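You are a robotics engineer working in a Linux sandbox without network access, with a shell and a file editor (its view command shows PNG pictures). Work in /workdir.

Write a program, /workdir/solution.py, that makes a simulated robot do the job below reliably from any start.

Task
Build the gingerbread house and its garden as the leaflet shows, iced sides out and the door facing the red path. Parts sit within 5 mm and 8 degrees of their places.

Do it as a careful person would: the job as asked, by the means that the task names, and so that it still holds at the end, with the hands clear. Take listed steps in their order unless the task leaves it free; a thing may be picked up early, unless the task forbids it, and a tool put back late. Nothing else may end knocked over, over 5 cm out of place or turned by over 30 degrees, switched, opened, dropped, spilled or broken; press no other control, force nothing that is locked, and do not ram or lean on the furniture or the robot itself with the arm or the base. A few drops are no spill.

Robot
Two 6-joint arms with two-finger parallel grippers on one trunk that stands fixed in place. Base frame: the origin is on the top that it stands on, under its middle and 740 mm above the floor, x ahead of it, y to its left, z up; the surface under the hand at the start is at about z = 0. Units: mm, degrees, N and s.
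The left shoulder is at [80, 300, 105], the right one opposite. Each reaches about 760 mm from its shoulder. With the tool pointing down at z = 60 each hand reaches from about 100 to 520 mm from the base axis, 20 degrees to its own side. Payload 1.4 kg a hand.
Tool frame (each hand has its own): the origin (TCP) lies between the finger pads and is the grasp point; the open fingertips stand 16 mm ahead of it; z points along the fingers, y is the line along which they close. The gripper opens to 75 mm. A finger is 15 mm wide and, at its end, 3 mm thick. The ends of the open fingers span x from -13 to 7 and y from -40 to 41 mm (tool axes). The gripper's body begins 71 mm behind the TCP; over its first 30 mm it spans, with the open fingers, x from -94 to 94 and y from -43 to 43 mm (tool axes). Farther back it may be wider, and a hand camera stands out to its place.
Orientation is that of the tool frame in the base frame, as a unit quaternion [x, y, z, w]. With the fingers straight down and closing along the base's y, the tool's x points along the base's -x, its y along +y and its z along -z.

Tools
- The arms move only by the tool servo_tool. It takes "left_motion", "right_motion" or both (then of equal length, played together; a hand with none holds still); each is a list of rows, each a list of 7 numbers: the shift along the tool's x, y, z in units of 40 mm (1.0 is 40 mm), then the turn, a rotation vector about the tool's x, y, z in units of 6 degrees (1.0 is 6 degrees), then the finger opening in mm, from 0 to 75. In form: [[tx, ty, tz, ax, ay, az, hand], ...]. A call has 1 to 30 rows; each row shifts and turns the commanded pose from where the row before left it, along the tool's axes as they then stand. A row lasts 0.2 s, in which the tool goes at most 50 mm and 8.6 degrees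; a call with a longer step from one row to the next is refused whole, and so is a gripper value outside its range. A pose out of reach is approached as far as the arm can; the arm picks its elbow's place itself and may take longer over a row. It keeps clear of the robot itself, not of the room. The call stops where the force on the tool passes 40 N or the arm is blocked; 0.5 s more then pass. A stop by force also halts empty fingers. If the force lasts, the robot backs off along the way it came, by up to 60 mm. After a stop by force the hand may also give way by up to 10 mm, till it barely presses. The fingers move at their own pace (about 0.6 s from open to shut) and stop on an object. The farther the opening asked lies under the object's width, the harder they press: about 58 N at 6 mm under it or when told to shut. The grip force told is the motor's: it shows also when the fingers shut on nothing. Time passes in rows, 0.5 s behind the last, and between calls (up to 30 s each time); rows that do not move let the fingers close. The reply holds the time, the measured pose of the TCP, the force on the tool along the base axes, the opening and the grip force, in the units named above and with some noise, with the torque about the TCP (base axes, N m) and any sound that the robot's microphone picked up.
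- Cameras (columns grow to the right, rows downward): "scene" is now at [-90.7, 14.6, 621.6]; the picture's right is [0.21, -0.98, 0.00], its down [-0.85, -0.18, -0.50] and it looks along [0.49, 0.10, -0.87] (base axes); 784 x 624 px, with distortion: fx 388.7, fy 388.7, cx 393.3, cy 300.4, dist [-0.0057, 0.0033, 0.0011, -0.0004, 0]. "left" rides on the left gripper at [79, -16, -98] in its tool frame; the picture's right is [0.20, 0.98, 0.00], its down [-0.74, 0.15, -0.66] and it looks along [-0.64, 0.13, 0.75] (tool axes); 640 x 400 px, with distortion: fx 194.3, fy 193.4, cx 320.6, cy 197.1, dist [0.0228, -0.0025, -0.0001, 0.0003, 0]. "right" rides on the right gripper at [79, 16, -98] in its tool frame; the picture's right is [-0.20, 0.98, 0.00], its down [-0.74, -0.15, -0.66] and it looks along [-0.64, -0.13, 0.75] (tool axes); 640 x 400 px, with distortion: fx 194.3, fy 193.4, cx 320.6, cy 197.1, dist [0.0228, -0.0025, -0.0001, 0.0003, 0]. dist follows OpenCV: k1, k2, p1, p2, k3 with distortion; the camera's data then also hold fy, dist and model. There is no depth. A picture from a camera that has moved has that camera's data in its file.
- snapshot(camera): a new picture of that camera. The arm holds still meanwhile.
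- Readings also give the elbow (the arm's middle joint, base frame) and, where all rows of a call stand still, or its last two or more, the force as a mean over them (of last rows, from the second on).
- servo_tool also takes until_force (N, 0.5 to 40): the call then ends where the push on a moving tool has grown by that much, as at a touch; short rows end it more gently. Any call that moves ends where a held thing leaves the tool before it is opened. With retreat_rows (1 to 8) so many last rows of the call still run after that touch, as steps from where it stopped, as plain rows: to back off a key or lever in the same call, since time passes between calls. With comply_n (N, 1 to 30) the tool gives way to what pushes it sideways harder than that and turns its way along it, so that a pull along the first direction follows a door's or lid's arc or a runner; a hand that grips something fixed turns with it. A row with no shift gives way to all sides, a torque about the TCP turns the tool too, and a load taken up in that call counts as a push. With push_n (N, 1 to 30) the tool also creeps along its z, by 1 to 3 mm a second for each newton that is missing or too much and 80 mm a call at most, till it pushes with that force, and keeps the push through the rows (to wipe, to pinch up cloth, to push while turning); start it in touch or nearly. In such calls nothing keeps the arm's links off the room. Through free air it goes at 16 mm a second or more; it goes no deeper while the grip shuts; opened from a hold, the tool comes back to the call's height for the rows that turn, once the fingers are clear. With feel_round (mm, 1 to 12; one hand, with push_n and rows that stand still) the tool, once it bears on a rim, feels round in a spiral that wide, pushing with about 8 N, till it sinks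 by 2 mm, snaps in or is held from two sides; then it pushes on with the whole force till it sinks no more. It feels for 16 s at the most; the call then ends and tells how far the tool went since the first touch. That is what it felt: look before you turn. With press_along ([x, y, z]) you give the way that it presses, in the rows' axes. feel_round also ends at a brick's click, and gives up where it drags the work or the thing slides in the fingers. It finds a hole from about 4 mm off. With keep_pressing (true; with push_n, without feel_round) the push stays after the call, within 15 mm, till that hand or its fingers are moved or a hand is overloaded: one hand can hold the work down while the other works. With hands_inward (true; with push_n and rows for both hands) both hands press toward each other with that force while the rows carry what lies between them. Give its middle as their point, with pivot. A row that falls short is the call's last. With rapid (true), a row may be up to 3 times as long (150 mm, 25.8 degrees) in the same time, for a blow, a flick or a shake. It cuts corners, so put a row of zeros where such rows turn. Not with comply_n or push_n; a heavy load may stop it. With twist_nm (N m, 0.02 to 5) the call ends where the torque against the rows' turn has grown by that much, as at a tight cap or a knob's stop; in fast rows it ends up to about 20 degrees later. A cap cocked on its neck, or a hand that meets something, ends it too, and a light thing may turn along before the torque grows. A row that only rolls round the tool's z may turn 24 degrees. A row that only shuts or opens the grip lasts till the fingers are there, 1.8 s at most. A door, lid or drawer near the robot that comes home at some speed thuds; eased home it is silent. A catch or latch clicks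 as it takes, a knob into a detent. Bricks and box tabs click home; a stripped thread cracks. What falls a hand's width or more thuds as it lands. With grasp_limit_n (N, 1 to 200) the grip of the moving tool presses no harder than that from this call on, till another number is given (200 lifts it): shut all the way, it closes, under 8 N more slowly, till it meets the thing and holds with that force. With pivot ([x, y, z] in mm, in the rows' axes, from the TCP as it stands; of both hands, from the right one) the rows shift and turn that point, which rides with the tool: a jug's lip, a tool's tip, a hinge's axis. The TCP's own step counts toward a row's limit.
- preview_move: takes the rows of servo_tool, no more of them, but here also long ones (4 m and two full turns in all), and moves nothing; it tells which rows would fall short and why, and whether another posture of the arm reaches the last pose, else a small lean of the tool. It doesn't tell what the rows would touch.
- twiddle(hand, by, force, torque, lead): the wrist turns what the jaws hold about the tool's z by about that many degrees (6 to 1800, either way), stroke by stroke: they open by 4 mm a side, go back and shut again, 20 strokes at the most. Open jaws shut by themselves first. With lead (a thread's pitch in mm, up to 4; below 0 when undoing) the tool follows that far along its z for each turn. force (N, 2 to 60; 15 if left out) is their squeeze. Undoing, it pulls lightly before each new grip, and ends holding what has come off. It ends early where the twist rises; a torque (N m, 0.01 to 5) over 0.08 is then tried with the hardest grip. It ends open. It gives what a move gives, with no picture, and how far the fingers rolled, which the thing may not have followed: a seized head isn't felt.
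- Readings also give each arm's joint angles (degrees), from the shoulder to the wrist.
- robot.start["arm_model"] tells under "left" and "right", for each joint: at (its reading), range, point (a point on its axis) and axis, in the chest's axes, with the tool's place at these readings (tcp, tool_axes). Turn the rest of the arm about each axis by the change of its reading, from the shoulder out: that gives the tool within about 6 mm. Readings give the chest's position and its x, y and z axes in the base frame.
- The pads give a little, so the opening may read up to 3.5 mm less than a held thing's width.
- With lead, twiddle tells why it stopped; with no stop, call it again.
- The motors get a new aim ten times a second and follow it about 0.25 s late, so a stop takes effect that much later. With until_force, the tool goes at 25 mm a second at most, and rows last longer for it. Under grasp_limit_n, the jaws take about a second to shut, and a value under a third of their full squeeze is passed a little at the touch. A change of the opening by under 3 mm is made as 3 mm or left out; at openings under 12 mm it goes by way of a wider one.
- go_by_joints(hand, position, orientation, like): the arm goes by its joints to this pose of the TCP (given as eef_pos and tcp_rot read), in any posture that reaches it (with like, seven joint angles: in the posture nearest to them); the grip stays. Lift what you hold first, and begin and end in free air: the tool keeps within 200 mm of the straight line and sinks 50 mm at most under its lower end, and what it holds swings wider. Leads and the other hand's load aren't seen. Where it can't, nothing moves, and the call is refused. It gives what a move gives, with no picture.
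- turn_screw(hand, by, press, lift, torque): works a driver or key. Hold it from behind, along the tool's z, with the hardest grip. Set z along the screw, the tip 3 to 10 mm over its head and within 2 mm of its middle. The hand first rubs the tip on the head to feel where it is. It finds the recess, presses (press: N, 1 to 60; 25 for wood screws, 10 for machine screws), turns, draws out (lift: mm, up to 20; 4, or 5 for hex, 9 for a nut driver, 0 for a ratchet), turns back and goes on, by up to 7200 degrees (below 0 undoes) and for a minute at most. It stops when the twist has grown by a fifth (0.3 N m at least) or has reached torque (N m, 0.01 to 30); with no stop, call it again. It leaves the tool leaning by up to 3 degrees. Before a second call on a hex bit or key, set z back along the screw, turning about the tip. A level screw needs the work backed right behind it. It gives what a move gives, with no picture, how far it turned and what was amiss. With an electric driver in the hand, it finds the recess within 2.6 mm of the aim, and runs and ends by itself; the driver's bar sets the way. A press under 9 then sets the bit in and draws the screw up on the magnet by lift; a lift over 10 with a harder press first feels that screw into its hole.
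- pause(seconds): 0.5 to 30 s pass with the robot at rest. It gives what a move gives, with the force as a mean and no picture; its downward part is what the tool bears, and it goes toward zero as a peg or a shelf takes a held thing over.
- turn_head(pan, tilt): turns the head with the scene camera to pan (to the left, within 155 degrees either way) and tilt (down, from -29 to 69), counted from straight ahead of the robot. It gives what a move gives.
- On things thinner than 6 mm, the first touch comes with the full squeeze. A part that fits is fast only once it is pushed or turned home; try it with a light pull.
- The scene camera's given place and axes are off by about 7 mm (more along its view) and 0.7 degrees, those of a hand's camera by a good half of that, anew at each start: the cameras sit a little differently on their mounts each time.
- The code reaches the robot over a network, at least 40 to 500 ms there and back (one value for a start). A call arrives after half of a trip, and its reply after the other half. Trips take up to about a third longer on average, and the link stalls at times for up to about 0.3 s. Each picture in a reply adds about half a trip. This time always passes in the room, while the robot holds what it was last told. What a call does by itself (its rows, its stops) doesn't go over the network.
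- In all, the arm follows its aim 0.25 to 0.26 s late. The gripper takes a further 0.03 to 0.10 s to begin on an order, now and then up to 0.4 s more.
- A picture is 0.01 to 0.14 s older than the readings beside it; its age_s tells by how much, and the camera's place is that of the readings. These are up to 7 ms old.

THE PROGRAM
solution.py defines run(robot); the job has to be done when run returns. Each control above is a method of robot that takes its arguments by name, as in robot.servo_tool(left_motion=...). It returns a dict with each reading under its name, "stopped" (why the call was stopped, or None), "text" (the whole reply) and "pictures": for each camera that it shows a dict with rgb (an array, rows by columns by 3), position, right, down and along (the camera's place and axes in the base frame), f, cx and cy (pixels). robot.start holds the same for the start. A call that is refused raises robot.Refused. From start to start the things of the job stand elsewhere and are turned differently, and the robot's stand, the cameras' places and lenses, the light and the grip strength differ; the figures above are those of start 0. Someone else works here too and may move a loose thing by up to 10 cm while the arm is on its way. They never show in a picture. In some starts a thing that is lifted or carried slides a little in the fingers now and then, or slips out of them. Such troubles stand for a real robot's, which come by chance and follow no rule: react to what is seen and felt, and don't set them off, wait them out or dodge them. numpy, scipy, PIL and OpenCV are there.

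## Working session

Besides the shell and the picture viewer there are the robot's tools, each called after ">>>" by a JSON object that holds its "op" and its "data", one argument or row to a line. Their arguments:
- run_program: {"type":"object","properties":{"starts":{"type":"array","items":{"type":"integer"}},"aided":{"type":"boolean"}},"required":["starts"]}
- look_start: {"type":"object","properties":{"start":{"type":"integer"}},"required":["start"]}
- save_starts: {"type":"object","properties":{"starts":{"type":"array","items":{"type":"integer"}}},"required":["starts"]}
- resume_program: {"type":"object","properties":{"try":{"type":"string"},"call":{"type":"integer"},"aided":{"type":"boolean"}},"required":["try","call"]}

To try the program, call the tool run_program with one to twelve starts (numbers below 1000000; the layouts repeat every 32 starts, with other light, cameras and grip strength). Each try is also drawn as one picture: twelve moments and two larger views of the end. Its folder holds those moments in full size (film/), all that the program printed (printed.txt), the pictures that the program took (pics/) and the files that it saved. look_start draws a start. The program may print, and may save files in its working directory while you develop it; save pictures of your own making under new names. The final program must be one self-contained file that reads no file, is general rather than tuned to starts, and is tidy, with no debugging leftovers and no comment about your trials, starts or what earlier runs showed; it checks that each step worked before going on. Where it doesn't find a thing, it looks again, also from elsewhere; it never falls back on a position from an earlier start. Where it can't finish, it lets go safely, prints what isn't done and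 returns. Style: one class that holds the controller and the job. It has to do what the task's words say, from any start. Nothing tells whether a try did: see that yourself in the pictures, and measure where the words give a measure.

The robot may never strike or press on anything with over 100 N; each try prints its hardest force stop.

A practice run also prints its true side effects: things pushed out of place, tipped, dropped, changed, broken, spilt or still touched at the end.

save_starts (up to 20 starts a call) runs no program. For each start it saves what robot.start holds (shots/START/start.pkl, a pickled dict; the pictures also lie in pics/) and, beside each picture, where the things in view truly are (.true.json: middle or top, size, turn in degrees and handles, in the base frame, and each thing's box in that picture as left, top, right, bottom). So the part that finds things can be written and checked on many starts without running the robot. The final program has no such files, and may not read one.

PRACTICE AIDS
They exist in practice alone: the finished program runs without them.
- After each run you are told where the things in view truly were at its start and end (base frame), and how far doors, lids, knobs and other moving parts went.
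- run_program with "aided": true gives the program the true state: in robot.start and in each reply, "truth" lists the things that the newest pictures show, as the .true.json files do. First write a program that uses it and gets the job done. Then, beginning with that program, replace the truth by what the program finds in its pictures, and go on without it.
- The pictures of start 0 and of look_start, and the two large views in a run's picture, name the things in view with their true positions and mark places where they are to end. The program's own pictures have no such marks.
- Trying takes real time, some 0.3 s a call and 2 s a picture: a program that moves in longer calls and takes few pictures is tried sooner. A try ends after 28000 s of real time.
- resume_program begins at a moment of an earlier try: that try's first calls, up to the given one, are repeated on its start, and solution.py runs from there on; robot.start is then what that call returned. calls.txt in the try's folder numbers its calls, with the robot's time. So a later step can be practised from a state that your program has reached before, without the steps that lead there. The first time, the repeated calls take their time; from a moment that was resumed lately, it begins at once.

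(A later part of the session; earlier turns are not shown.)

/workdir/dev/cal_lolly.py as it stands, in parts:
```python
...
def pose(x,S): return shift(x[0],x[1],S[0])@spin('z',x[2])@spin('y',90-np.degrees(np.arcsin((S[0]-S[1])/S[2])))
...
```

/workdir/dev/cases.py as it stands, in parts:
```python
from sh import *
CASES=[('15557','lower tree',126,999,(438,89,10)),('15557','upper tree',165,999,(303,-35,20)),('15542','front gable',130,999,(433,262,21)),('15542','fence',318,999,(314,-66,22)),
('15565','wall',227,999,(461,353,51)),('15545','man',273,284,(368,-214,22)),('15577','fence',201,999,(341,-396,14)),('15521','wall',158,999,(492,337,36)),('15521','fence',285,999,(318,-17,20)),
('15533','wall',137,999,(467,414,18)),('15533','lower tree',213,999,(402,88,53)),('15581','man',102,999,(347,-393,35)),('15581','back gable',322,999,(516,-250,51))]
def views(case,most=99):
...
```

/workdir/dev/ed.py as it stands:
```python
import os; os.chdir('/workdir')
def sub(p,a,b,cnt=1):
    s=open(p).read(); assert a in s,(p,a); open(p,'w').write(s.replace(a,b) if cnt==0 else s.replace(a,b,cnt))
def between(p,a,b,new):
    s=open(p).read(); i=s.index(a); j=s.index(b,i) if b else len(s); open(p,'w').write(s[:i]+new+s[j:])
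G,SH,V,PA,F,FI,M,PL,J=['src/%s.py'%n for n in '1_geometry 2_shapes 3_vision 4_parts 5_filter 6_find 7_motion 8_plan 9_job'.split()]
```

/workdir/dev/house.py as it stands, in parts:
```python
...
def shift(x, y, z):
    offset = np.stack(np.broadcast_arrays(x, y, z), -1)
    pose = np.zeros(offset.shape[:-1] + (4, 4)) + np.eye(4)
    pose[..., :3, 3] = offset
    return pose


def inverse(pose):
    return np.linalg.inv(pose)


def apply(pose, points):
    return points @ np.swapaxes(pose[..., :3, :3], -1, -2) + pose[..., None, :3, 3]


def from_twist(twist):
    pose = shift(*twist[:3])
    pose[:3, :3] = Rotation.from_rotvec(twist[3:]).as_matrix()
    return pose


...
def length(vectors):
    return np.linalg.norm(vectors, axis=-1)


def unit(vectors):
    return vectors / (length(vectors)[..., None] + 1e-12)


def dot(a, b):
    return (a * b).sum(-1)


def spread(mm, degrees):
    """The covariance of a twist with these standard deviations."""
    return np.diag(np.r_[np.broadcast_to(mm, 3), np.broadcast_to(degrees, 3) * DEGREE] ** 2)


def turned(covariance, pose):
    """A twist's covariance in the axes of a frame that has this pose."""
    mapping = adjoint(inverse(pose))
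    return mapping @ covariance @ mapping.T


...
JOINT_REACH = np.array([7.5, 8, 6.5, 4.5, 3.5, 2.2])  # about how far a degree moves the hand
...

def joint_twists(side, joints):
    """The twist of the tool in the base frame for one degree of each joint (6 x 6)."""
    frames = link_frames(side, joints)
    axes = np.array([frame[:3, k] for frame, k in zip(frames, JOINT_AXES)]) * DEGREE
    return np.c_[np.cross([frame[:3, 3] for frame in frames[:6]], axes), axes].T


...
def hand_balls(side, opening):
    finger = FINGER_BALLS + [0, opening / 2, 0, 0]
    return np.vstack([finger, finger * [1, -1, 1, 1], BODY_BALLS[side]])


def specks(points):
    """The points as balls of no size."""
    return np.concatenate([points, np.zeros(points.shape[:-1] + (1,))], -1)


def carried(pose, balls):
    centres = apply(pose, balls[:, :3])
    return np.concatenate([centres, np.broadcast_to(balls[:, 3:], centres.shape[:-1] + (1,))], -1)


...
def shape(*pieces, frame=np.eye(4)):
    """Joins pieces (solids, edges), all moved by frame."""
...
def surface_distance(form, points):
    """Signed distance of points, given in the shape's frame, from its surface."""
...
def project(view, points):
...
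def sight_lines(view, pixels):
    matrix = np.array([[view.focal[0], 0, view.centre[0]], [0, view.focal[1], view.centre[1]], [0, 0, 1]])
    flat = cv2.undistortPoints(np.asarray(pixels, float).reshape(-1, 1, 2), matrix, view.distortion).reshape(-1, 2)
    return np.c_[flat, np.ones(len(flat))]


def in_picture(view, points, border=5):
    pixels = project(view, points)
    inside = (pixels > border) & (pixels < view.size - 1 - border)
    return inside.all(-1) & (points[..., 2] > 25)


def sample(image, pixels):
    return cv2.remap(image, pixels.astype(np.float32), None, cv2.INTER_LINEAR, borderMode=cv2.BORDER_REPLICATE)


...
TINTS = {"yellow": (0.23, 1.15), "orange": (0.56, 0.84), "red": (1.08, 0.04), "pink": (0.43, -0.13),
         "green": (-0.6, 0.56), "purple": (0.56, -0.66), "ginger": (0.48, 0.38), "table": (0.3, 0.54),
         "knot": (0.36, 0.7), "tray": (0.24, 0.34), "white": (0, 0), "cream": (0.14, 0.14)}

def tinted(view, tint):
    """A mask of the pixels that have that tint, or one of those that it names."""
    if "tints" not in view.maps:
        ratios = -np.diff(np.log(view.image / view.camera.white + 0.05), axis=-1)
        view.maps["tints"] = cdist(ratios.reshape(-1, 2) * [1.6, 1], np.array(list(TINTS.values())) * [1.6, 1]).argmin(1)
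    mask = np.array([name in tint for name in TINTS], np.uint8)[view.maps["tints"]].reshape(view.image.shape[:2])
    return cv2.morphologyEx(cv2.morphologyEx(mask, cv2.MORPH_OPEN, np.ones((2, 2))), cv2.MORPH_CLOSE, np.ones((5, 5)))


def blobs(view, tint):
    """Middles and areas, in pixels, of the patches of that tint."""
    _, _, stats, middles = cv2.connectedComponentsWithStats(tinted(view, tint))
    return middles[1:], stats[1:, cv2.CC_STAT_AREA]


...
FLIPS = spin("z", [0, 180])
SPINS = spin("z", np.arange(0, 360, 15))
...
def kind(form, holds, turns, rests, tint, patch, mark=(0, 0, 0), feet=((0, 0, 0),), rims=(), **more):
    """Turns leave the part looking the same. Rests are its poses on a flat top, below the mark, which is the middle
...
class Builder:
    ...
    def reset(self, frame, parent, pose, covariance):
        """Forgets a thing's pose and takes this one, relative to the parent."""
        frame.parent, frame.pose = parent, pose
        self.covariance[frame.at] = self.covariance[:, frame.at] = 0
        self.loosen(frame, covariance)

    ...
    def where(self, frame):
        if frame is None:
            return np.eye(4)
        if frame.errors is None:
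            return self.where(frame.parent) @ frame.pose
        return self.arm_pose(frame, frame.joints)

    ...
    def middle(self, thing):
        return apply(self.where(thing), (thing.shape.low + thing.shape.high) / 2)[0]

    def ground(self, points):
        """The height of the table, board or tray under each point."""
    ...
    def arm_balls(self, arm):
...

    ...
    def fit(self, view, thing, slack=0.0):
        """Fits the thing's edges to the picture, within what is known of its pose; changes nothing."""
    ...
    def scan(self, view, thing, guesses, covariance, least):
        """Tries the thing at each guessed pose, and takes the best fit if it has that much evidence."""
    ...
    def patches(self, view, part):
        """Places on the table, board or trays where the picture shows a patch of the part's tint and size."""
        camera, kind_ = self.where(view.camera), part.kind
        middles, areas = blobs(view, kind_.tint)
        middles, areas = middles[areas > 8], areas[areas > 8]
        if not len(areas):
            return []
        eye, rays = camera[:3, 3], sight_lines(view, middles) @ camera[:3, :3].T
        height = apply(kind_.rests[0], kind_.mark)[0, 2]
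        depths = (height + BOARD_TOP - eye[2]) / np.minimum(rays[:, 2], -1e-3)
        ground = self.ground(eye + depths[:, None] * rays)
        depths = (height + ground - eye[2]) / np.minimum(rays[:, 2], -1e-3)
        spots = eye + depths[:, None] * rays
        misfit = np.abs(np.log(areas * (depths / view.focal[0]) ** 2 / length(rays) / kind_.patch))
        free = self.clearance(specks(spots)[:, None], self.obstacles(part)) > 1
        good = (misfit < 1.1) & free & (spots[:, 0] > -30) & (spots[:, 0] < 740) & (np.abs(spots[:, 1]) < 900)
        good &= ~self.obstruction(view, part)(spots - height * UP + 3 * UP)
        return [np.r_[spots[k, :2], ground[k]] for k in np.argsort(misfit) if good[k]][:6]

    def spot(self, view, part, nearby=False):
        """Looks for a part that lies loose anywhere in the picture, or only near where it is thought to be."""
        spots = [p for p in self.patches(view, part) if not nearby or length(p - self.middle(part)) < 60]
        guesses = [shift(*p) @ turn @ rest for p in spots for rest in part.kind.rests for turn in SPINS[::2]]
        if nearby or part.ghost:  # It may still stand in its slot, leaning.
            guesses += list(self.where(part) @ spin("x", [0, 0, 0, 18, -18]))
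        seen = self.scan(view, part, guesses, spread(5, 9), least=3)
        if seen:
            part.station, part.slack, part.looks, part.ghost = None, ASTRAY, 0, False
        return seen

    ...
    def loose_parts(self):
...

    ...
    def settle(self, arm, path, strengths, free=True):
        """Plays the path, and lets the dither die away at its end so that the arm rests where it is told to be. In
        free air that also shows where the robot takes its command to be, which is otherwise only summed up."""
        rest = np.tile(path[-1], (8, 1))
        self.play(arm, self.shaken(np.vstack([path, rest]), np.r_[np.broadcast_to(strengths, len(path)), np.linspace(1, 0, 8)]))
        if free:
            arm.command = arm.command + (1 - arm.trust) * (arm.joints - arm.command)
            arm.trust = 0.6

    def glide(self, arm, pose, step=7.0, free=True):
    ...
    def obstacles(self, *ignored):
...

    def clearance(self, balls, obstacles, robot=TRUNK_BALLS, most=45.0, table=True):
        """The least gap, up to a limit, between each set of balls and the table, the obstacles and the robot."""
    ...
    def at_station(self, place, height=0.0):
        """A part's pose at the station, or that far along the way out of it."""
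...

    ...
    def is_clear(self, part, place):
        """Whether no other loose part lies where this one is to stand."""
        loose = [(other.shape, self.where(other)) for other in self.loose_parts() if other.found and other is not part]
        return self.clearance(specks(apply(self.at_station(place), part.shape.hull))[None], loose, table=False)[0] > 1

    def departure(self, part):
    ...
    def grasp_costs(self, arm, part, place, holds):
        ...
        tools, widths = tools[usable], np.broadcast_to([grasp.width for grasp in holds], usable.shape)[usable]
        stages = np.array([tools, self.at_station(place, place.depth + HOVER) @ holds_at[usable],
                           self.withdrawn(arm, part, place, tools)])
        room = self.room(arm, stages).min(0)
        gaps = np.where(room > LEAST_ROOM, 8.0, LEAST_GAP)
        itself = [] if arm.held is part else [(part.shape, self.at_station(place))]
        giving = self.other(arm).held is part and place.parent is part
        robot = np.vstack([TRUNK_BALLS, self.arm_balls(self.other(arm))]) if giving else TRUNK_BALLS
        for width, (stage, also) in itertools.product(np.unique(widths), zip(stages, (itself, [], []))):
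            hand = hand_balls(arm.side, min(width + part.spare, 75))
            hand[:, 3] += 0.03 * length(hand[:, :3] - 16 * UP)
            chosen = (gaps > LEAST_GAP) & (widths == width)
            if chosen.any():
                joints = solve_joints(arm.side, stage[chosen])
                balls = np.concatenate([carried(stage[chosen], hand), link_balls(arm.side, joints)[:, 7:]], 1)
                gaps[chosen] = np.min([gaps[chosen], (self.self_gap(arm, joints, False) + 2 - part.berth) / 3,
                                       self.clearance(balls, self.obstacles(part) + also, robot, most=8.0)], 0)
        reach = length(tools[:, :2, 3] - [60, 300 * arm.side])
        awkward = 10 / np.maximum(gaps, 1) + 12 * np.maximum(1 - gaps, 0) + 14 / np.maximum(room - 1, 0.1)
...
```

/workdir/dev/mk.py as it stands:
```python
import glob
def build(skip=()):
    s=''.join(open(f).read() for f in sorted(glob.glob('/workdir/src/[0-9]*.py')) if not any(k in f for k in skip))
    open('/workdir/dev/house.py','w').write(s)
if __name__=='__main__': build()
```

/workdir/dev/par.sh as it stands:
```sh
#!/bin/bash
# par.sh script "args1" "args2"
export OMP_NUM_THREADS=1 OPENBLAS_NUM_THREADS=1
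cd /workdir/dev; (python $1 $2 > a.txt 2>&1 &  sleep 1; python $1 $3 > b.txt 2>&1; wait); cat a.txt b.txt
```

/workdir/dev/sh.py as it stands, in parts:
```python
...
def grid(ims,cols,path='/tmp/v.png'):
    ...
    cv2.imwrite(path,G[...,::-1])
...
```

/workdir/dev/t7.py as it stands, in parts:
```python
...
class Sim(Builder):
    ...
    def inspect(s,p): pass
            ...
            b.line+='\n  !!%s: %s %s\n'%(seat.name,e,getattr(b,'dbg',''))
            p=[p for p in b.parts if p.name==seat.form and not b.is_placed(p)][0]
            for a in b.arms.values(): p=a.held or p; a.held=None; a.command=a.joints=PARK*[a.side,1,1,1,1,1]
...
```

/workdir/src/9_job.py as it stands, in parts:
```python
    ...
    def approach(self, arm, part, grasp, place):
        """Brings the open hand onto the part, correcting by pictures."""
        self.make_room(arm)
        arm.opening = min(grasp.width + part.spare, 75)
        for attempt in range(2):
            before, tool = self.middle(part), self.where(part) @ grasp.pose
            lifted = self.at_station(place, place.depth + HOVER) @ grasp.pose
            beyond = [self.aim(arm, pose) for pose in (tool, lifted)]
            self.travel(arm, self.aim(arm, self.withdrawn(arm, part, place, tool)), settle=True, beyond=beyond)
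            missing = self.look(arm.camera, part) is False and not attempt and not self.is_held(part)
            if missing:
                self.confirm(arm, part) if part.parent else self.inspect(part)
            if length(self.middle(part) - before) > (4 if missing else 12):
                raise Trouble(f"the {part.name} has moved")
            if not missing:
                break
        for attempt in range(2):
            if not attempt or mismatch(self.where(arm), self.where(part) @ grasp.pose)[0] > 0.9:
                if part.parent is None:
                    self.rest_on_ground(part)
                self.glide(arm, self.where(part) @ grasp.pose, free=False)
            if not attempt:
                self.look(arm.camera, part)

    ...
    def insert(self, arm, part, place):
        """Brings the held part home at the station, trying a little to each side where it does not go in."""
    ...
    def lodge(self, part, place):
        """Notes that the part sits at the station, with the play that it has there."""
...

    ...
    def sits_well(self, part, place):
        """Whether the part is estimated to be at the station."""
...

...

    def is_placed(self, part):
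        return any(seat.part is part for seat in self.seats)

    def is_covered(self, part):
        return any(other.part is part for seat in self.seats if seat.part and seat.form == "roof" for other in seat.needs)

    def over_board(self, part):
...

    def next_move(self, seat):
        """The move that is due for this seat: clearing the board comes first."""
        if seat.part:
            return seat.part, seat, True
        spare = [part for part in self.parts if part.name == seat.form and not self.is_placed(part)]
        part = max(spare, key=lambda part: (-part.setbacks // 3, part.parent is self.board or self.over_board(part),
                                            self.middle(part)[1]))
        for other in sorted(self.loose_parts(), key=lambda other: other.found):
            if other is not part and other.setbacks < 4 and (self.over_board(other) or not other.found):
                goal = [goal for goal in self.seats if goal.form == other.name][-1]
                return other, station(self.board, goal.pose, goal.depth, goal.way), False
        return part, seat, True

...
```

View /tmp/v.png

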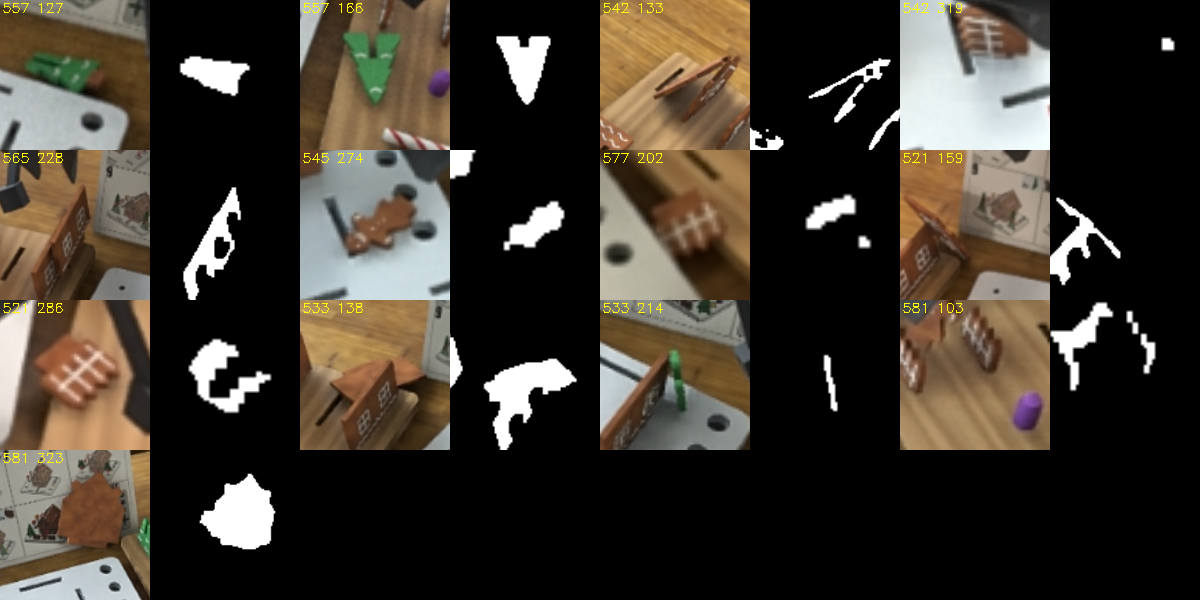

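```bash
cd /workdir/dev; cat > /tmp/e.py <<'E'
import sys; sys.path.insert(0,'/workdir/dev')
from ed import *
# closed hand against the giver
sub(PL,'''        for width, (stage, also) in itertools.product(np.unique(widths), zip(stages, (itself, [], []))):
            hand = hand_balls(arm.side, min(width + part.spare, 75))
''','''        checks = list(zip(stages, (itself, [], []), [part.spare] * 3)) + [(tools, [], 0)] * giving
        for width, (stage, also, spare) in itertools.product(np.unique(widths), checks):
            hand = hand_balls(arm.side, min(width + spare, 75))
''')
# resync
sub(M,'''            arm.command = arm.command + (1 - arm.trust) * (arm.joints - arm.command)
            arm.trust = 0.6
''','''            miss = arm.joints - arm.command
            arm.command, arm.trust = arm.command + (1 - arm.trust * (length(miss * JOINT_REACH) < 5)) * miss, 0.6
''')
# lodged parts
sub(PL,'''        """Whether no other loose part lies where this one is to stand."""
        loose = [(other.shape, self.where(other)) for other in self.loose_parts() if other.found and other is not part]
        return self.clearance(specks(apply(self.at_station(place), part.shape.hull))[None], loose, table=False)[0] > 1
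''','''        """Whether no other spare part is where this one is to stand."""
        others = [(other.shape, self.where(other)) for other in self.spare_parts() if other.found and other is not part]
        return self.clearance(specks(apply(self.at_station(place), part.shape.hull))[None], others, table=False)[0] > 1
''')
between(J,'    def is_placed(','    def is_covered(','''    def spare_parts(self):
        return [part for part in self.parts if not any(seat.part is part for seat in self.seats)]

''')
sub(J,'''        spare = [part for part in self.parts if part.name == seat.form and not self.is_placed(part)]
        part = max(spare, key=lambda part: (-part.setbacks // 3, part.parent is self.board or self.over_board(part),
                                            self.middle(part)[1]))
        for other in sorted(self.loose_parts(), key=lambda other: other.found):
''','''        part = max((part for part in self.spare_parts() if part.name == seat.form),
                   key=lambda part: (-(part.setbacks // 3), self.over_board(part), self.middle(part)[1]))
        for other in sorted(self.spare_parts(), key=lambda other: other.found):
''')
sub(J,'''            self.inspect(part)
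            if direct and self.sits_well(part, seat):
                return self.lodge(part, seat)
''','''            self.inspect(part)
        if direct and not seat.part and self.sits_well(part, seat):
            return self.lodge(part, seat)
''')
# outline search
between(V,'def tinted(','def blobs(','''def tinted(view, tint, icing=1):
    """A mask of the pixels that have that tint, or one of those that it names, under icing so many pixels wide."""
    if icing not in view.maps:
        image = cv2.morphologyEx(view.image, cv2.MORPH_OPEN, np.ones((icing, icing)))
        ratios = -np.diff(np.log(image / view.camera.white + 0.05), axis=-1)
        view.maps[icing] = cdist(ratios.reshape(-1, 2) * [1.6, 1], np.array(list(TINTS.values())) * [1.6, 1]).argmin(1)
    mask = np.array([name in tint for name in TINTS], np.uint8)[view.maps[icing]].reshape(view.image.shape[:2])
    return cv2.morphologyEx(cv2.morphologyEx(mask, cv2.MORPH_OPEN, np.ones((2, 2))), cv2.MORPH_CLOSE, np.ones((5, 5)))


''')
sub(FI,'''    def spot(self, view, part, nearby=False):
        """Looks for a part that lies loose anywhere in the picture, or only near where it is thought to be."""
        spots = [p for p in self.patches(view, part) if not nearby or length(p - self.middle(part)) < 60]
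        guesses = [shift(*p) @ turn @ rest for p in spots for rest in part.kind.rests for turn in SPINS[::2]]
''','''    def votes(self, view, part):
        """Per pixel: 1 where the plate's tint shows and nothing known explains it, 0 where it may be hidden, else -1."""
        local = inverse(self.where(view.camera))
        votes = 2 * tinted(view, part.kind.tint, 5 if view.camera is self.scene else 7).astype(np.float32) - 1
        for other in self.parts:
            points = apply(local @ self.where(other), other.shape.hull)
            if other.found and other is not part and points[:, 2].min() > 10:
                cv2.fillConvexPoly(votes, cv2.convexHull(project(view, points).round().astype(np.int32)), 0)
        for *centre, radius in carried(local, np.vstack([self.arm_balls(arm) for arm in self.arms.values()])):
            if centre[2] > radius + 25:
                cv2.circle(votes, project(view, np.array(centre)).astype(int), int(radius * view.focal[0] / centre[2]), 0, -1)
        return votes

    def outline_poses(self, view, part, nearby):
        """Poses on the ground, lying or leaning, in which a plate would cover the most votes; found by climbing
        from random ones."""
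        camera, votes, form = self.where(view.camera), self.votes(view, part), part.shape
        eye, hull, others = camera[:3, 3], form.hull[::4] - part.kind.mark, self.obstacles(part, *self.tops)
        inner = self.random.uniform(form.low, form.high, (110, 3))
        inner = inner[surface_distance(form, inner) < 0] - part.kind.mark

        def rate(poses):
            rays = unit(poses[:, :3, 3] - eye)
            for _ in range(2):
                points = apply(poses, hull)
                poses[:, :3, 3] -= rays * ((points[..., 2] - self.ground(points)).min(1) / np.minimum(rays[:, 2], -0.1))[:, None]
            points = apply(inverse(camera) @ poses, inner)
            shares = sample(votes, project(view, points)) * in_picture(view, points, 0)
            areas = (np.abs(dot(rays, poses[:, :3, 1])) + 0.15) * part.kind.patch * shares.mean(1)
            near = length(poses[:, :3, 3] - self.middle(part)) < 70 if nearby else within_reach(poses[:, :3, 3])
            return areas * near * (1 + 0.1 * np.abs(poses[:, 2, 1]))

        pixels = np.argwhere(cv2.erode(votes, np.ones((2, 2))) > 0)[:, ::-1]
        if not len(pixels):
            return []
        rays = sight_lines(view, pixels[self.random.integers(len(pixels), size=8000)]) @ camera[:3, :3].T
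        poses = shift(*(eye + rays * (eye[2] - 30) / np.maximum(-rays[:, 2:], 0.1)).T)
        poses[:, :3, :3] = Rotation.from_quat(self.random.normal(size=(len(poses), 4))).as_matrix()
        for keep, step in ((200, 1), (100, 1), (60, 0.7), (40, 0.5), (30, 0.3), (30, 0.2)):
            areas = rate(poses).reshape(-1, 1 if keep == 200 else 25)
            best = np.argsort(-areas.max(1))
            poses, areas = poses.reshape(*areas.shape, 4, 4)[best, areas.argmax(1)[best]], areas.max(1)[best]
            free = self.clearance(specks(apply(poses[:3 * keep], hull)), others, table=False) > -8
            found = poses[:3 * keep][free & (areas[:3 * keep] > 0.05 * part.kind.patch)][:keep]
            if not len(found):
                return []
            twists = self.random.normal(size=(len(found), 25, 6)) * step * (np.arange(25) > 0)[:, None]
            poses = np.tile(np.eye(4), (len(found), 25, 1, 1))
            poses[..., :3, :3] = Rotation.from_rotvec(0.25 * twists[..., 3:].reshape(-1, 3)).as_matrix().reshape(-1, 25, 3, 3)
            poses[..., :3, 3] = 0.1 * part.kind.patch ** 0.5 * twists[..., :3]
            poses = (found[:, None] @ poses).reshape(-1, 4, 4)
        return [pose @ shift(*-part.kind.mark) @ flip for pose in found for flip in FLIPS[:3 - len(part.kind.turns)]]

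    def spot(self, view, part, nearby=False):
        """Looks for a part that lies loose anywhere in the picture, or only near where it is thought to be."""
        if part.kind.rims:
            guesses = self.outline_poses(view, part, nearby)
        else:
            spots = [p for p in self.patches(view, part) if not nearby or length(p - self.middle(part)) < 60]
            guesses = [shift(*p) @ turn @ rest for p in spots for rest in part.kind.rests for turn in SPINS[::2]]
''')
sub(FI,"good = (misfit < 1.1) & free & (spots[:, 0] > -30) & (spots[:, 0] < 740) & (np.abs(spots[:, 1]) < 900)","good = (misfit < 1.1) & free & within_reach(spots)")
sub(G,'''def joint_twists(''','''def within_reach(points):
    return (points[..., 0] > -30) & (points[..., 0] < 740) & (np.abs(points[..., 1]) < 900)


def joint_twists(''')
E
python /tmp/e.py; python mk.py; sed -i 's/not b.is_placed(p)/any(p is x for x in b.spare_parts())/' t7.py t8.py
cat > t9.py <<'E'
from cases import *
for i in map(int,sys.argv[1:]):
    case=CASES[i]; out=[]; t0=time.time(); nv=0
    for n,b,v,pic,p in views(case,8):
        p.found=False; p.ghost=False; b._q=[]; nv+=1
        acc=[]; orig=b.accept
        b.accept=lambda view,thing,r:(acc.append(r),orig(view,thing,r))
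        ok=b.spot(v,p)
        if ok: out.append('%d%s:%.0f(t%.0f q%.2f e%.0f)'%(n,v.camera.name[0],length(b.middle(p)-case[4]),np.degrees(np.arcsin(abs(b.where(p)[2,1]))),acc[0].quality,acc[0].evidence))
        else: out.append('%d%s:-'%(n,v.camera.name[0]))
    print(case[0],case[1],' '.join(out),'%.1fs'%((time.time()-t0)/max(nv,1)),flush=True)
E
time ./par.sh t9.py "0 1 2 3 4 5 6" "7 8 9 10 11 12"
```

```text
15557 lower tree 127s:12(t65 q0.62 e9) 139r:8(t62 q0.63 e23) 141r:21(t66 q0.59 e13) 143r:25(t59 q0.60 e14) 145r:25(t61 q0.62 e10) 149r:- 153r:18(t59 q0.65 e20) 166s:167(t84 q0.52 e7) 0.9s
15557 upper tree 166s:8(t84 q0.85 e33) 178r:10(t88 q0.81 e55) 180r:8(t88 q0.82 e54) 182r:9(t88 q0.81 e52) 184r:9(t89 q0.82 e55) 188r:8(t89 q0.86 e52) 192r:8(t89 q0.85 e57) 1.8s
15542 front gable 133s:88(t26 q0.88 e22) 135s:72(t30 q0.73 e16) 137s:- 140l:107(t38 q0.62 e17) 143l:237(t40 q0.61 e10) 146l:51(t28 q0.55 e11) 156l:90(t29 q0.66 e24) 159l:68(t29 q0.85 e35) 2.0s
15542 fence 319s:- 323s:- 325s:223(t0 q0.64 e10) 327s:- 333r:32(t1 q0.72 e18) 336r:35(t24 q0.77 e18) 339r:- 341s:- 1.0s
15565 wall 228s:17(t3 q0.72 e17) 232s:9(t23 q0.78 e14) 234s:32(t25 q0.70 e11) 239l:42(t8 q0.70 e19) 252l:25(t0 q0.71 e38) 295s:30(t22 q0.75 e11) 299s:13(t22 q0.76 e13) 301s:20(t1 q0.74 e20) 1.8s
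15545 man 274s:6(t86 q0.86 e18) 277r:4(t89 q0.63 e35) 280r:3(t89 q0.63 e31) 283r:3(t88 q0.66 e37) 1.5s
15577 fence 202s:22(t51 q0.72 e8) 206s:537(t33 q0.72 e6) 208s:15(t42 q0.63 e6) 213r:11(t63 q0.84 e64) 218r:14(t64 q0.76 e55) 220r:- 224r:13(t65 q0.75 e59) 242s:554(t72 q0.70 e6) 1.0s
15521 wall 159s:57(t25 q0.76 e14) 163s:- 165s:60(t31 q0.73 e17) 170l:47(t29 q0.60 e12) 173l:55(t85 q0.55 e9) 186l:49(t33 q0.58 e18) 189l:- 212l:40(t24 q0.69 e25) 1.7s
15521 fence 286s:- 291r:2(t88 q0.61 e22) 1.6s
15533 wall 138s:10(t77 q0.85 e17) 142s:14(t75 q0.79 e15) 144s:18(t76 q0.86 e20) 149l:6(t78 q0.84 e30) 152l:2(t78 q0.75 e25) 155l:5(t75 q0.79 e25) 158l:2(t79 q0.81 e65) 161l:- 2.3s
15533 lower tree 214s:- 218s:- 220s:264(t6 q0.78 e18) 222s:9(t12 q0.75 e16) 225l:8(t12 q0.65 e12) 228l:7(t8 q0.68 e26) 234l:7(t23 q0.68 e14) 298s:- 1.0s
15581 man 103s:56(t44 q0.60 e5) 106r:- 109r:- 110s:23(t23 q0.71 e8) 114s:408(t13 q0.72 e14) 116s:14(t1 q0.59 e7) 121r:13(t85 q0.52 e12) 123s:25(t21 q0.79 e10) 1.3s
15581 back gable 323s:42(t30 q0.87 e34) 327s:17(t38 q0.72 e25) 329s:21(t35 q0.71 e22) 334r:18(t38 q0.82 e50) 337r:- 397s:17(t38 q0.72 e23) 401s:15(t37 q0.72 e24) 403s:21(t40 q0.69 e23) 1.8s
real	1m13.723s
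user	2m8.248s
sys	0m1.494s
```

```bash
cd /workdir/dev; cat > t10.py <<'E'
from cases import *
ims=[]
for a in sys.argv[1:]:
    i,n0=map(int,a.split(':')); case=CASES[i]
    for n,b,v,pic,p in views((*case[:2],n0-1,n0,case[4])):
        p.found=False; p.ghost=False
        V=b.votes(v,p); G=b.outline_poses(v,p,False); ok=b.spot(v,p)
        loc=apply(inverse(b.where(v.camera)),np.array([case[4]],float)); x,y=project(v,loc)[0]; r=max(20,.9*length(p.shape.high-p.shape.low)*v.focal[0]/loc[0,2])
        M=np.array([[r/100,0,x-r],[0,r/100,y-r]]); f=lambda a:cv2.warpAffine(a,M,(200,200),flags=cv2.INTER_LINEAR|cv2.WARP_INVERSE_MAP)
        a=f(np.asarray(pic['rgb'],np.uint8)); m=f(np.dstack([((V+1)*127).astype(np.uint8)]*3)); cv2.putText(a,'%s %d %d'%(case[0][2:],n,len(G)),(2,12),0,.45,(255,255,0),1)
        for W,im,col in ([(G[0],m,(255,0,0))] if G else [])+([(b.where(p),a,(0,255,0))] if ok else []):
            for q in (project(v,apply(inverse(b.where(v.camera))@W,p.shape.hull))-[x-r,y-r])*100/r: cv2.circle(im,q.astype(int),1,col,-1)
        ims.append(np.hstack([a,m]))
grid(ims,3)
E
python t10.py 3:323 3:327 3:333 3:339 8:286 11:106 11:109 11:116 6:220 10:218 7:163 12:337
```

```text
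(no output)
```

View /tmp/v.png

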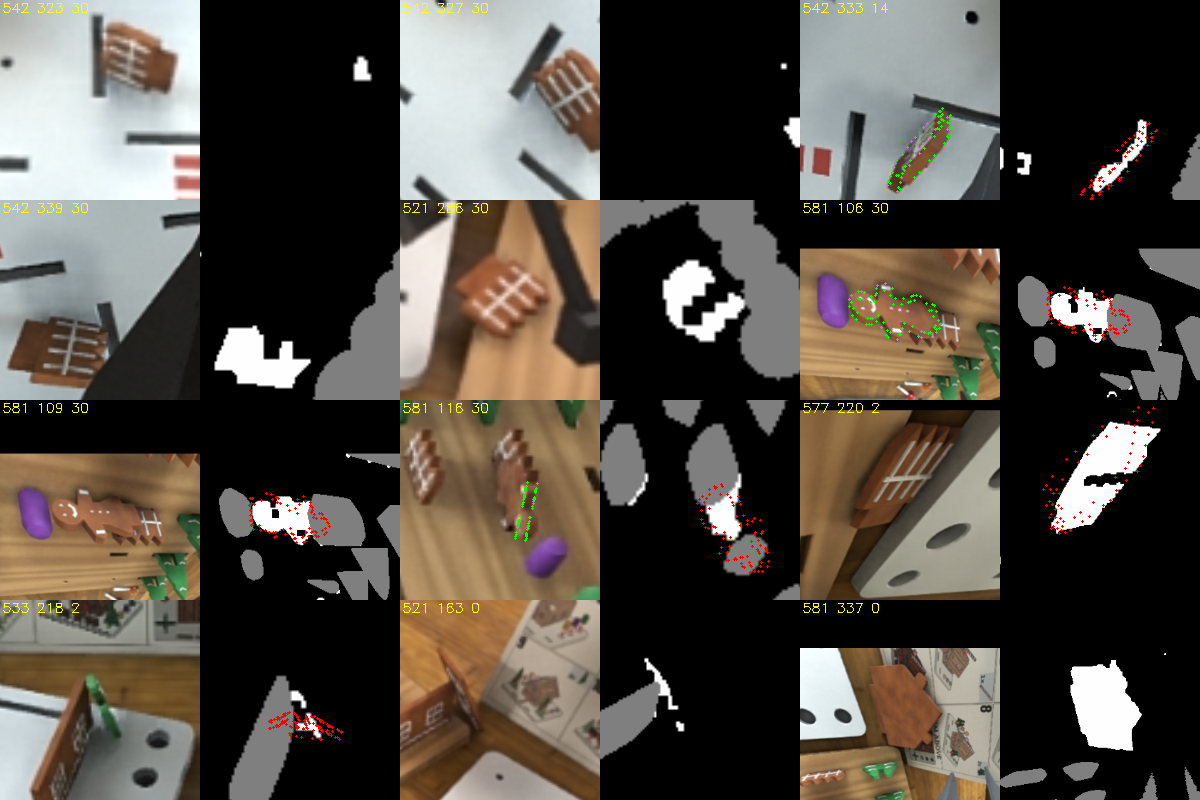

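```bash
cd /workdir/dev; cat > /tmp/e.py <<'E'
import sys; sys.path.insert(0,'/workdir/dev')
from ed import *
between(FI,'    def votes(','    def spot(','''    def votes(self, view, part):
        """Per pixel: 1 where the plate's tint shows and nothing known explains it, 0 where the plate may be hidden or
        iced, else -1."""
        local, icing = inverse(self.where(view.camera)), 5 if view.camera is self.scene else 7
        votes = sum(tinted(view, part.kind.tint + more, icing) for more in ("", " or cream or pink")).astype(np.float32) - 1
        for other in self.parts:
            points = apply(local @ self.where(other), other.shape.hull)
            if other.found and other is not part and points[:, 2].min() > 10:
                cv2.fillConvexPoly(votes, cv2.convexHull(project(view, points).round().astype(np.int32)), 0)
        for *centre, radius in carried(local, np.vstack([self.arm_balls(arm) for arm in self.arms.values()])):
            if centre[2] > radius + 25:
                cv2.circle(votes, project(view, np.array(centre)).astype(int), int(radius * view.focal[0] / centre[2]), 0, -1)
        return votes

    def outline_poses(self, view, part, nearby):
        """Poses on the ground, lying or leaning, in which a plate would cover the most votes. They are found by
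        climbing from random ones."""
        camera, votes, mark = self.where(view.camera), self.votes(view, part), part.kind.mark
        eye, hull, others = camera[:3, 3], part.shape.hull[::4] - mark, self.obstacles(part, *self.tops)
        inner = self.random.uniform(part.shape.low, part.shape.high, (110, 3))
        inner = inner[surface_distance(part.shape, inner) < 0] - mark
        pixels = np.argwhere(votes > 0)[:, ::-1]
        if not len(pixels):
            return []
        rays = sight_lines(view, self.random.choice(pixels, 8000)) @ camera[:3, :3].T
        poses = shift(*(eye + rays * (eye[2] - 30) / np.maximum(-rays[:, 2:], 0.1)).T)[:, None]
        steps = np.r_[[0.1 * part.kind.patch ** 0.5] * 3, [0.25] * 3]
        poses[:, 0, :3, :3] = Rotation.from_quat(self.random.normal(size=(len(poses), 4))).as_matrix()
        for keep, step in ((200, 1), (100, 1), (60, 0.7), (40, 0.5), (30, 0.3), (30, 0)):
            rays = unit(poses[..., :3, 3] - eye)
            for _ in range(2):
                points = apply(poses, hull)
                heights = (points[..., 2] - self.ground(points)).min(-1, keepdims=True)
                poses[..., :3, 3] -= rays * heights / np.minimum(rays[..., 2:], -0.1)
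            points = apply(inverse(camera) @ poses, inner).reshape(-1, len(inner), 3)
            shares = (sample(votes, project(view, points)) * in_picture(view, points, 0)).mean(1).reshape(poses.shape[:2])
            near = length(poses[..., :3, 3] - self.middle(part)) < 70 if nearby else within_reach(poses[..., :3, 3])
            covers = shares * near * (np.abs(dot(rays, poses[..., :3, 1])) + 0.15) * (1 + 0.1 * np.abs(poses[..., 2, 1]))
            best = np.argsort(-covers.max(1))[:min(3 * keep, (covers.max(1) > 0.07).sum())]
            poses = poses[best, covers.argmax(1)[best]]
            poses = poses[self.clearance(specks(apply(poses, hull)), others, table=False) > -15][:keep] if len(poses) else poses
            if not len(poses) or not step:
                return [pose @ shift(*-mark) @ flip for pose in poses for flip in FLIPS[:3 - len(part.kind.turns)]]
            poses = poses[:, None] @ from_twist(np.vstack([np.zeros(6), self.random.normal(0, step * steps, (24, 6))]))

''')
sub(G,'''    pose = shift(*twist[:3])
    pose[:3, :3] = Rotation.from_rotvec(twist[3:]).as_matrix()
''','''    pose = shift(*twist[..., :3].T)
    pose[..., :3, :3] = Rotation.from_rotvec(twist[..., 3:]).as_matrix()
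''')
E
python /tmp/e.py; python mk.py; time ./par.sh t9.py "0 1 2 3 4 5 6" "7 8 9 10 11 12"
```

```text
15557 lower tree 127s:12(t71 q0.78 e17) 139r:6(t62 q0.65 e25) 141r:22(t66 q0.57 e13) 143r:- 145r:18(t67 q0.63 e19) 149r:- 153r:7(t59 q0.61 e21) 166s:167(t83 q0.54 e9) 0.8s
15557 upper tree 166s:6(t84 q0.85 e33) 178r:9(t88 q0.81 e56) 180r:8(t89 q0.81 e54) 182r:8(t89 q0.79 e51) 184r:9(t89 q0.82 e56) 188r:9(t89 q0.85 e52) 192r:8(t89 q0.85 e57) 1.8s
15542 front gable 133s:- 135s:- 137s:- 140l:173(t61 q0.63 e6) 143l:313(t38 q0.61 e8) 146l:51(t26 q0.53 e7) 156l:118(t32 q0.65 e22) 159l:67(t29 q0.86 e36) 1.8s
15542 fence 319s:- 323s:- 325s:225(t1 q0.60 e9) 327s:- 333r:32(t1 q0.70 e17) 336r:- 339r:- 341s:- 0.9s
15565 wall 228s:369(t14 q0.79 e16) 232s:374(t16 q0.72 e20) 234s:32(t27 q0.71 e12) 239l:37(t4 q0.80 e18) 252l:8(t1 q0.75 e34) 295s:368(t15 q0.79 e18) 299s:375(t16 q0.74 e19) 301s:365(t23 q0.69 e13) 1.7s
15545 man 274s:5(t87 q0.87 e20) 277r:4(t89 q0.63 e34) 280r:320(t28 q0.54 e6) 283r:4(t88 q0.66 e37) 1.3s
15577 fence 202s:556(t72 q0.67 e7) 206s:469(t39 q0.70 e6) 208s:- 213r:12(t63 q0.85 e63) 218r:- 220r:- 224r:14(t65 q0.75 e57) 242s:563(t73 q0.74 e7) 0.6s
15521 wall 159s:42(t31 q0.71 e13) 163s:- 165s:- 170l:46(t29 q0.58 e12) 173l:- 186l:50(t25 q0.75 e40) 189l:- 212l:41(t23 q0.68 e26) 1.6s
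15521 fence 286s:- 291r:3(t88 q0.61 e22) 1.5s
15533 wall 138s:17(t76 q0.77 e16) 142s:6(t75 q0.83 e17) 144s:17(t75 q0.82 e19) 149l:5(t78 q0.84 e29) 152l:2(t78 q0.75 e26) 155l:8(t75 q0.78 e25) 158l:2(t79 q0.80 e65) 161l:16(t83 q0.53 e3) 2.2s
15533 lower tree 214s:197(t6 q0.72 e12) 218s:13(t12 q0.91 e17) 220s:197(t3 q0.78 e20) 222s:12(t12 q0.73 e15) 225l:8(t1 q0.62 e9) 228l:8(t8 q0.66 e23) 234l:11(t22 q0.67 e21) 298s:194(t8 q0.73 e9) 1.0s
15581 man 103s:58(t20 q0.61 e5) 106r:- 109r:- 110s:23(t20 q0.79 e10) 114s:427(t14 q0.63 e9) 116s:14(t1 q0.63 e8) 121r:13(t83 q0.52 e10) 123s:415(t9 q0.73 e9) 1.1s
15581 back gable 323s:43(t30 q0.88 e37) 327s:15(t38 q0.71 e23) 329s:19(t36 q0.68 e19) 334r:17(t38 q0.82 e50) 337r:- 397s:18(t38 q0.72 e22) 401s:14(t38 q0.72 e24) 403s:20(t41 q0.69 e22) 1.5s
real	1m4.599s
user	1m54.961s
sys	0m1.204s
```

```bash
cd /workdir/dev; python - <<'E'
from ed import *
sub(FI,"others, table=False) > -15]","others, table=False) > -7]")
sub(FI,'''        """Per pixel: 1 where the plate's tint shows and nothing known explains it, 0 where the plate may be hidden or
        iced, else -1."""
        local, icing = inverse(self.where(view.camera)), 5 if view.camera is self.scene else 7
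        votes = sum(tinted(view, part.kind.tint + more, icing) for more in ("", " or cream or pink")).astype(np.float32) - 1
''','''        """Per pixel: 1 where the plate's tint shows and nothing known explains it, 0 where it may be hidden, else -1."""
        local = inverse(self.where(view.camera))
        votes = 2 * tinted(view, part.kind.tint, 5 if view.camera is self.scene else 9).astype(np.float32) - 1
''')
E
python mk.py; cat > /tmp/d.py <<'E'
import sys; sys.path.insert(0,'/workdir/dev')
from cases import *
for a in sys.argv[1:]:
    i,n0=map(int,a.split(':')); case=CASES[i]
    for n,b,v,pic,p in views((*case[:2],n0-1,n0,case[4])):
        p.found=False; p.ghost=False; G=b.outline_poses(v,p,False); print(a,len(G))
        for g in G[:30:4]:
            b.reset(p,None,g,spread(5,9)); r=b.fit(v,p)
            print('  ',b.middle(p).round(),'t%.0f'%np.degrees(np.arcsin(abs(g[2,1]))),r and 'n%d q%.2f e%.0f'%(len(r.edges),r.quality,r.evidence),end='')
        print()
E
python /tmp/d.py 3:339 8:286 11:106 12:337 6:218
```

```text
3:339 30
   [385. 275.  38.] t35 n83 q0.20 e-17   [385. 272.  39.] t38 n84 q0.26 e-13   [384. 275.  37.] t37 n79 q0.19 e-17   [383. 275.  39.] t36 n85 q0.23 e-15   [385. 272.  37.] t37 n78 q0.17 e-19   [384. 276.  35.] t43 n78 q0.15 e-20   [386. 276.  40.] t36 n84 q0.22 e-15   [382. 271.  40.] t33 n80 q0.20 e-17
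8:286 30
   [494. 327.  19.] t47 n60 q0.27 e-9   [493. 329.  21.] t46 n60 q0.36 e-2   [495. 333.  21.] t47 n59 q0.34 e-4   [504. 336.  19.] t46 n59 q0.29 e-7   [496. 339.  21.] t48 n61 q0.42 e-2   [506. 340.  17.] t46 n59 q0.34 e-4   [502. 348.  18.] t46 n59 q0.47 e2   [504. 351.  21.] t46 n59 q0.32 e-6
11:106 30
   [ 332. -413.   30.] t57 n121 q0.17 e-28   [ 331. -414.   28.] t54 n65 q0.12 e-20   [ 344. -422.   24.] t70 n115 q0.29 e-13   [ 350. -415.   30.] t48 n100 q0.39 e-1   [ 344. -423.   27.] t69 n137 q0.22 e-22   [ 331. -418.   26.] t64 n117 q0.21 e-20   [ 331. -418.   24.] t75 n109 q0.26 e-15   [ 349. -417.   28.] t62 n121 q0.32 e-11
12:337 2
   [ 524. -266.   51.] t39 n283 q0.44 e12
6:218 30
   [ 331. -404.   13.] t76 n128 q0.29 e-14   [ 331. -403.   14.] t71 n145 q0.31 e-13   [ 329. -403.   14.] t73 n171 q0.51 e16   [ 329. -404.   12.] t69 n141 q0.25 e-22   [ 326. -407.   18.] t78 n152 q0.33 e-13   [ 329. -403.   15.] t68 n172 q0.76 e55   [ 329. -403.   13.] t69 n172 q0.52 e17   [ 328. -405.   16.] t68 n170 q0.50 e12
```

```bash
cd /workdir/dev; cat > /tmp/e.py <<'E'
import sys; sys.path.insert(0,'/workdir/dev')
from ed import *
between(FI,'    def outline_poses(','        if nearby or part.ghost:','''    def covering(self, view, part, votes, spots):
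        """Poses on the ground, lying or leaning, in which a plate would cover the most votes. They are found by
        climbing from random ones at the spots."""
        camera, mark, others = self.where(view.camera), part.kind.mark, self.obstacles(part, *self.tops)
        hull, inner = part.shape.hull[::4] - mark, self.random.uniform(part.shape.low, part.shape.high, (110, 3))
        inner = inner[surface_distance(part.shape, inner) < 0] - mark
        poses = shift(*self.random.choice(spots, 2500).T)[:, None]
        poses[:, 0, :3, :3] = Rotation.from_quat(self.random.normal(size=(len(poses), 4))).as_matrix()
        steps = np.r_[[0.1 * part.kind.patch ** 0.5] * 3, [0.25] * 3]
        for keep, step in ((80, 1), (40, 0.8), (25, 0.6), (18, 0.4), (14, 0.2), (14, 0)):
            rays = unit(poses[..., :3, 3] - camera[:3, 3])
            for _ in range(2):
                points = apply(poses, hull)
                heights = (points[..., 2] - self.ground(points)).min(-1, keepdims=True)
                poses[..., :3, 3] -= rays * heights / np.minimum(rays[..., 2:], -0.1)
            points = apply(inverse(camera) @ poses, inner).reshape(-1, len(inner), 3)
            shares = (sample(votes, project(view, points)) * in_picture(view, points, 0)).mean(1).reshape(poses.shape[:2])
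            covers = shares * (np.abs(dot(rays, poses[..., :3, 1])) + 0.15) * (1 + 0.1 * np.abs(poses[..., 2, 1]))
            best = np.argsort(-covers.max(1))[:min(6 * keep, (covers.max(1) > 0.07).sum())]
            poses = poses[best, covers.argmax(1)[best]]
            poses = poses[self.clearance(specks(apply(poses, hull)), others, table=False) > -7][:keep] if len(poses) else poses
            if not len(poses) or not step:
                return list(poses @ shift(*-mark))
            poses = poses[:, None] @ from_twist(np.vstack([np.zeros(6), self.random.normal(0, step * steps, (24, 6))]))

    def fallen_poses(self, view, part, nearby):
        """Guesses at a plate's pose from each larger patch of its tint."""
        camera, votes, guesses = self.where(view.camera), self.votes(view, part), []
        labels = cv2.connectedComponents(cv2.dilate((votes > 0).astype(np.uint8), np.ones((3, 3))))[1][votes > 0]
        rays = sight_lines(view, np.vstack([np.argwhere(votes > 0)[:, ::-1], view.centre]))[:-1] @ camera[:3, :3].T
        depths = (camera[2, 3] - 35) / np.maximum(-rays[:, 2], 0.1)
        spots = camera[:3, 3] + depths[:, None] * rays
        near = length(spots - self.middle(part)) < 80 if nearby else within_reach(spots)
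        shares = np.bincount(labels, near * depths ** 2 / length(rays)) / view.focal[0] ** 2 / part.kind.patch
        for label in np.argsort(np.abs(shares - 0.8))[:12]:
            if shares[label] > 0.1 and len(guesses) < 50:
                guesses += self.covering(view, part, votes, spots[near & (labels == label)])
        return [guess @ flip for guess in guesses for flip in FLIPS[:3 - len(part.kind.turns)]]

    def spot(self, view, part, nearby=False):
        """Looks for a part that lies loose anywhere in the picture, or only near where it is thought to be."""
        if part.kind.rims:
            guesses = self.fallen_poses(view, part, nearby)
        else:
            spots = [p for p in self.patches(view, part) if not nearby or length(p - self.middle(part)) < 60]
            guesses = [shift(*p) @ turn @ rest for p in spots for rest in part.kind.rests for turn in SPINS[::2]]
''')
sub(FI,"seen = self.scan(view, part, guesses, spread(5, 9), least=3)","""at_mark = shift(*-part.kind.mark) if part.kind.rims else np.eye(4)
        seen = self.scan(view, part, guesses, turned(spread(5, 9), at_mark), least=8 if part.kind.rims else 3)""")
E
python /tmp/e.py; python mk.py; sed -i "s/('15542','front gable',130,999,(433,262,21)),('15542','fence',318,999,(314,-66,22))/('15542','front gable',300,999,(433,262,21)),('15542','fence',320,342,(345,-96,24))/" cases.py;  time ./par.sh t9.py "0 1 2 3 4 5 6" "7 8 9 10 11 12"
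```

```text
15557 lower tree 127s:9(t70 q0.69 e13) 139r:19(t62 q0.72 e21) 141r:- 143r:- 145r:- 149r:- 153r:12(t59 q0.58 e19) 166s:14(t71 q0.79 e19) 0.4s
15557 upper tree 166s:6(t84 q0.83 e32) 178r:10(t88 q0.80 e54) 180r:9(t88 q0.82 e54) 182r:8(t89 q0.79 e52) 184r:9(t89 q0.82 e55) 188r:8(t89 q0.86 e51) 192r:8(t89 q0.85 e56) 0.7s
15542 front gable 305s:61(t45 q0.61 e9) 319s:14(t87 q0.87 e30) 323s:16(t87 q0.89 e26) 327s:5(t88 q0.83 e24) 336r:- 339r:12(t86 q0.96 e22) 341s:287(t26 q0.64 e21) 344r:- 0.9s
15542 fence 323s:- 325s:248(t0 q0.64 e11) 327s:173(t0 q0.81 e13) 333r:81(t39 q0.61 e14) 336r:22(t24 q0.71 e14) 339r:6(t81 q0.57 e18) 341s:487(t25 q0.74 e15) 1.0s
15565 wall 228s:33(t1 q0.71 e16) 232s:499(t13 q0.62 e21) 234s:15(t1 q0.76 e22) 239l:27(t12 q0.62 e17) 252l:- 295s:495(t14 q0.64 e16) 299s:29(t5 q0.68 e15) 301s:14(t28 q0.72 e9) 1.2s
15545 man 274s:272(t11 q0.67 e10) 277r:3(t89 q0.63 e34) 280r:3(t89 q0.62 e31) 283r:3(t88 q0.66 e37) 1.1s
15577 fence 202s:- 206s:- 208s:- 213r:11(t64 q0.84 e64) 218r:14(t65 q0.77 e56) 220r:11(t65 q0.68 e50) 224r:13(t65 q0.75 e59) 242s:- 0.7s
15521 wall 159s:42(t23 q0.79 e15) 163s:- 165s:- 170l:44(t21 q0.67 e14) 173l:- 186l:49(t25 q0.76 e42) 189l:- 212l:50(t26 q0.63 e28) 0.9s
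15521 fence 286s:7(t64 q0.55 e9) 291r:3(t88 q0.61 e22) 0.9s
15533 wall 138s:8(t76 q0.83 e17) 142s:9(t75 q0.83 e17) 144s:5(t78 q0.85 e17) 149l:5(t78 q0.86 e30) 152l:1(t77 q0.74 e25) 155l:4(t74 q0.79 e24) 158l:2(t79 q0.81 e65) 161l:- 1.2s
15533 lower tree 214s:- 218s:- 220s:198(t4 q0.78 e16) 222s:8(t12 q0.73 e17) 225l:10(t12 q0.66 e12) 228l:19(t23 q0.63 e20) 234l:11(t23 q0.67 e14) 298s:- 0.5s
15581 man 103s:645(t30 q0.82 e17) 106r:- 109r:- 110s:655(t30 q0.86 e20) 114s:411(t14 q0.64 e12) 116s:- 121r:12(t1 q0.70 e29) 123s:648(t25 q0.88 e17) 1.0s
15581 back gable 323s:43(t31 q0.89 e36) 327s:14(t38 q0.64 e19) 329s:25(t37 q0.72 e23) 334r:- 337r:- 397s:17(t38 q0.72 e24) 401s:17(t41 q0.67 e21) 403s:21(t40 q0.68 e22) 0.8s
real	0m42.023s
user	1m12.637s
sys	0m0.818s
```

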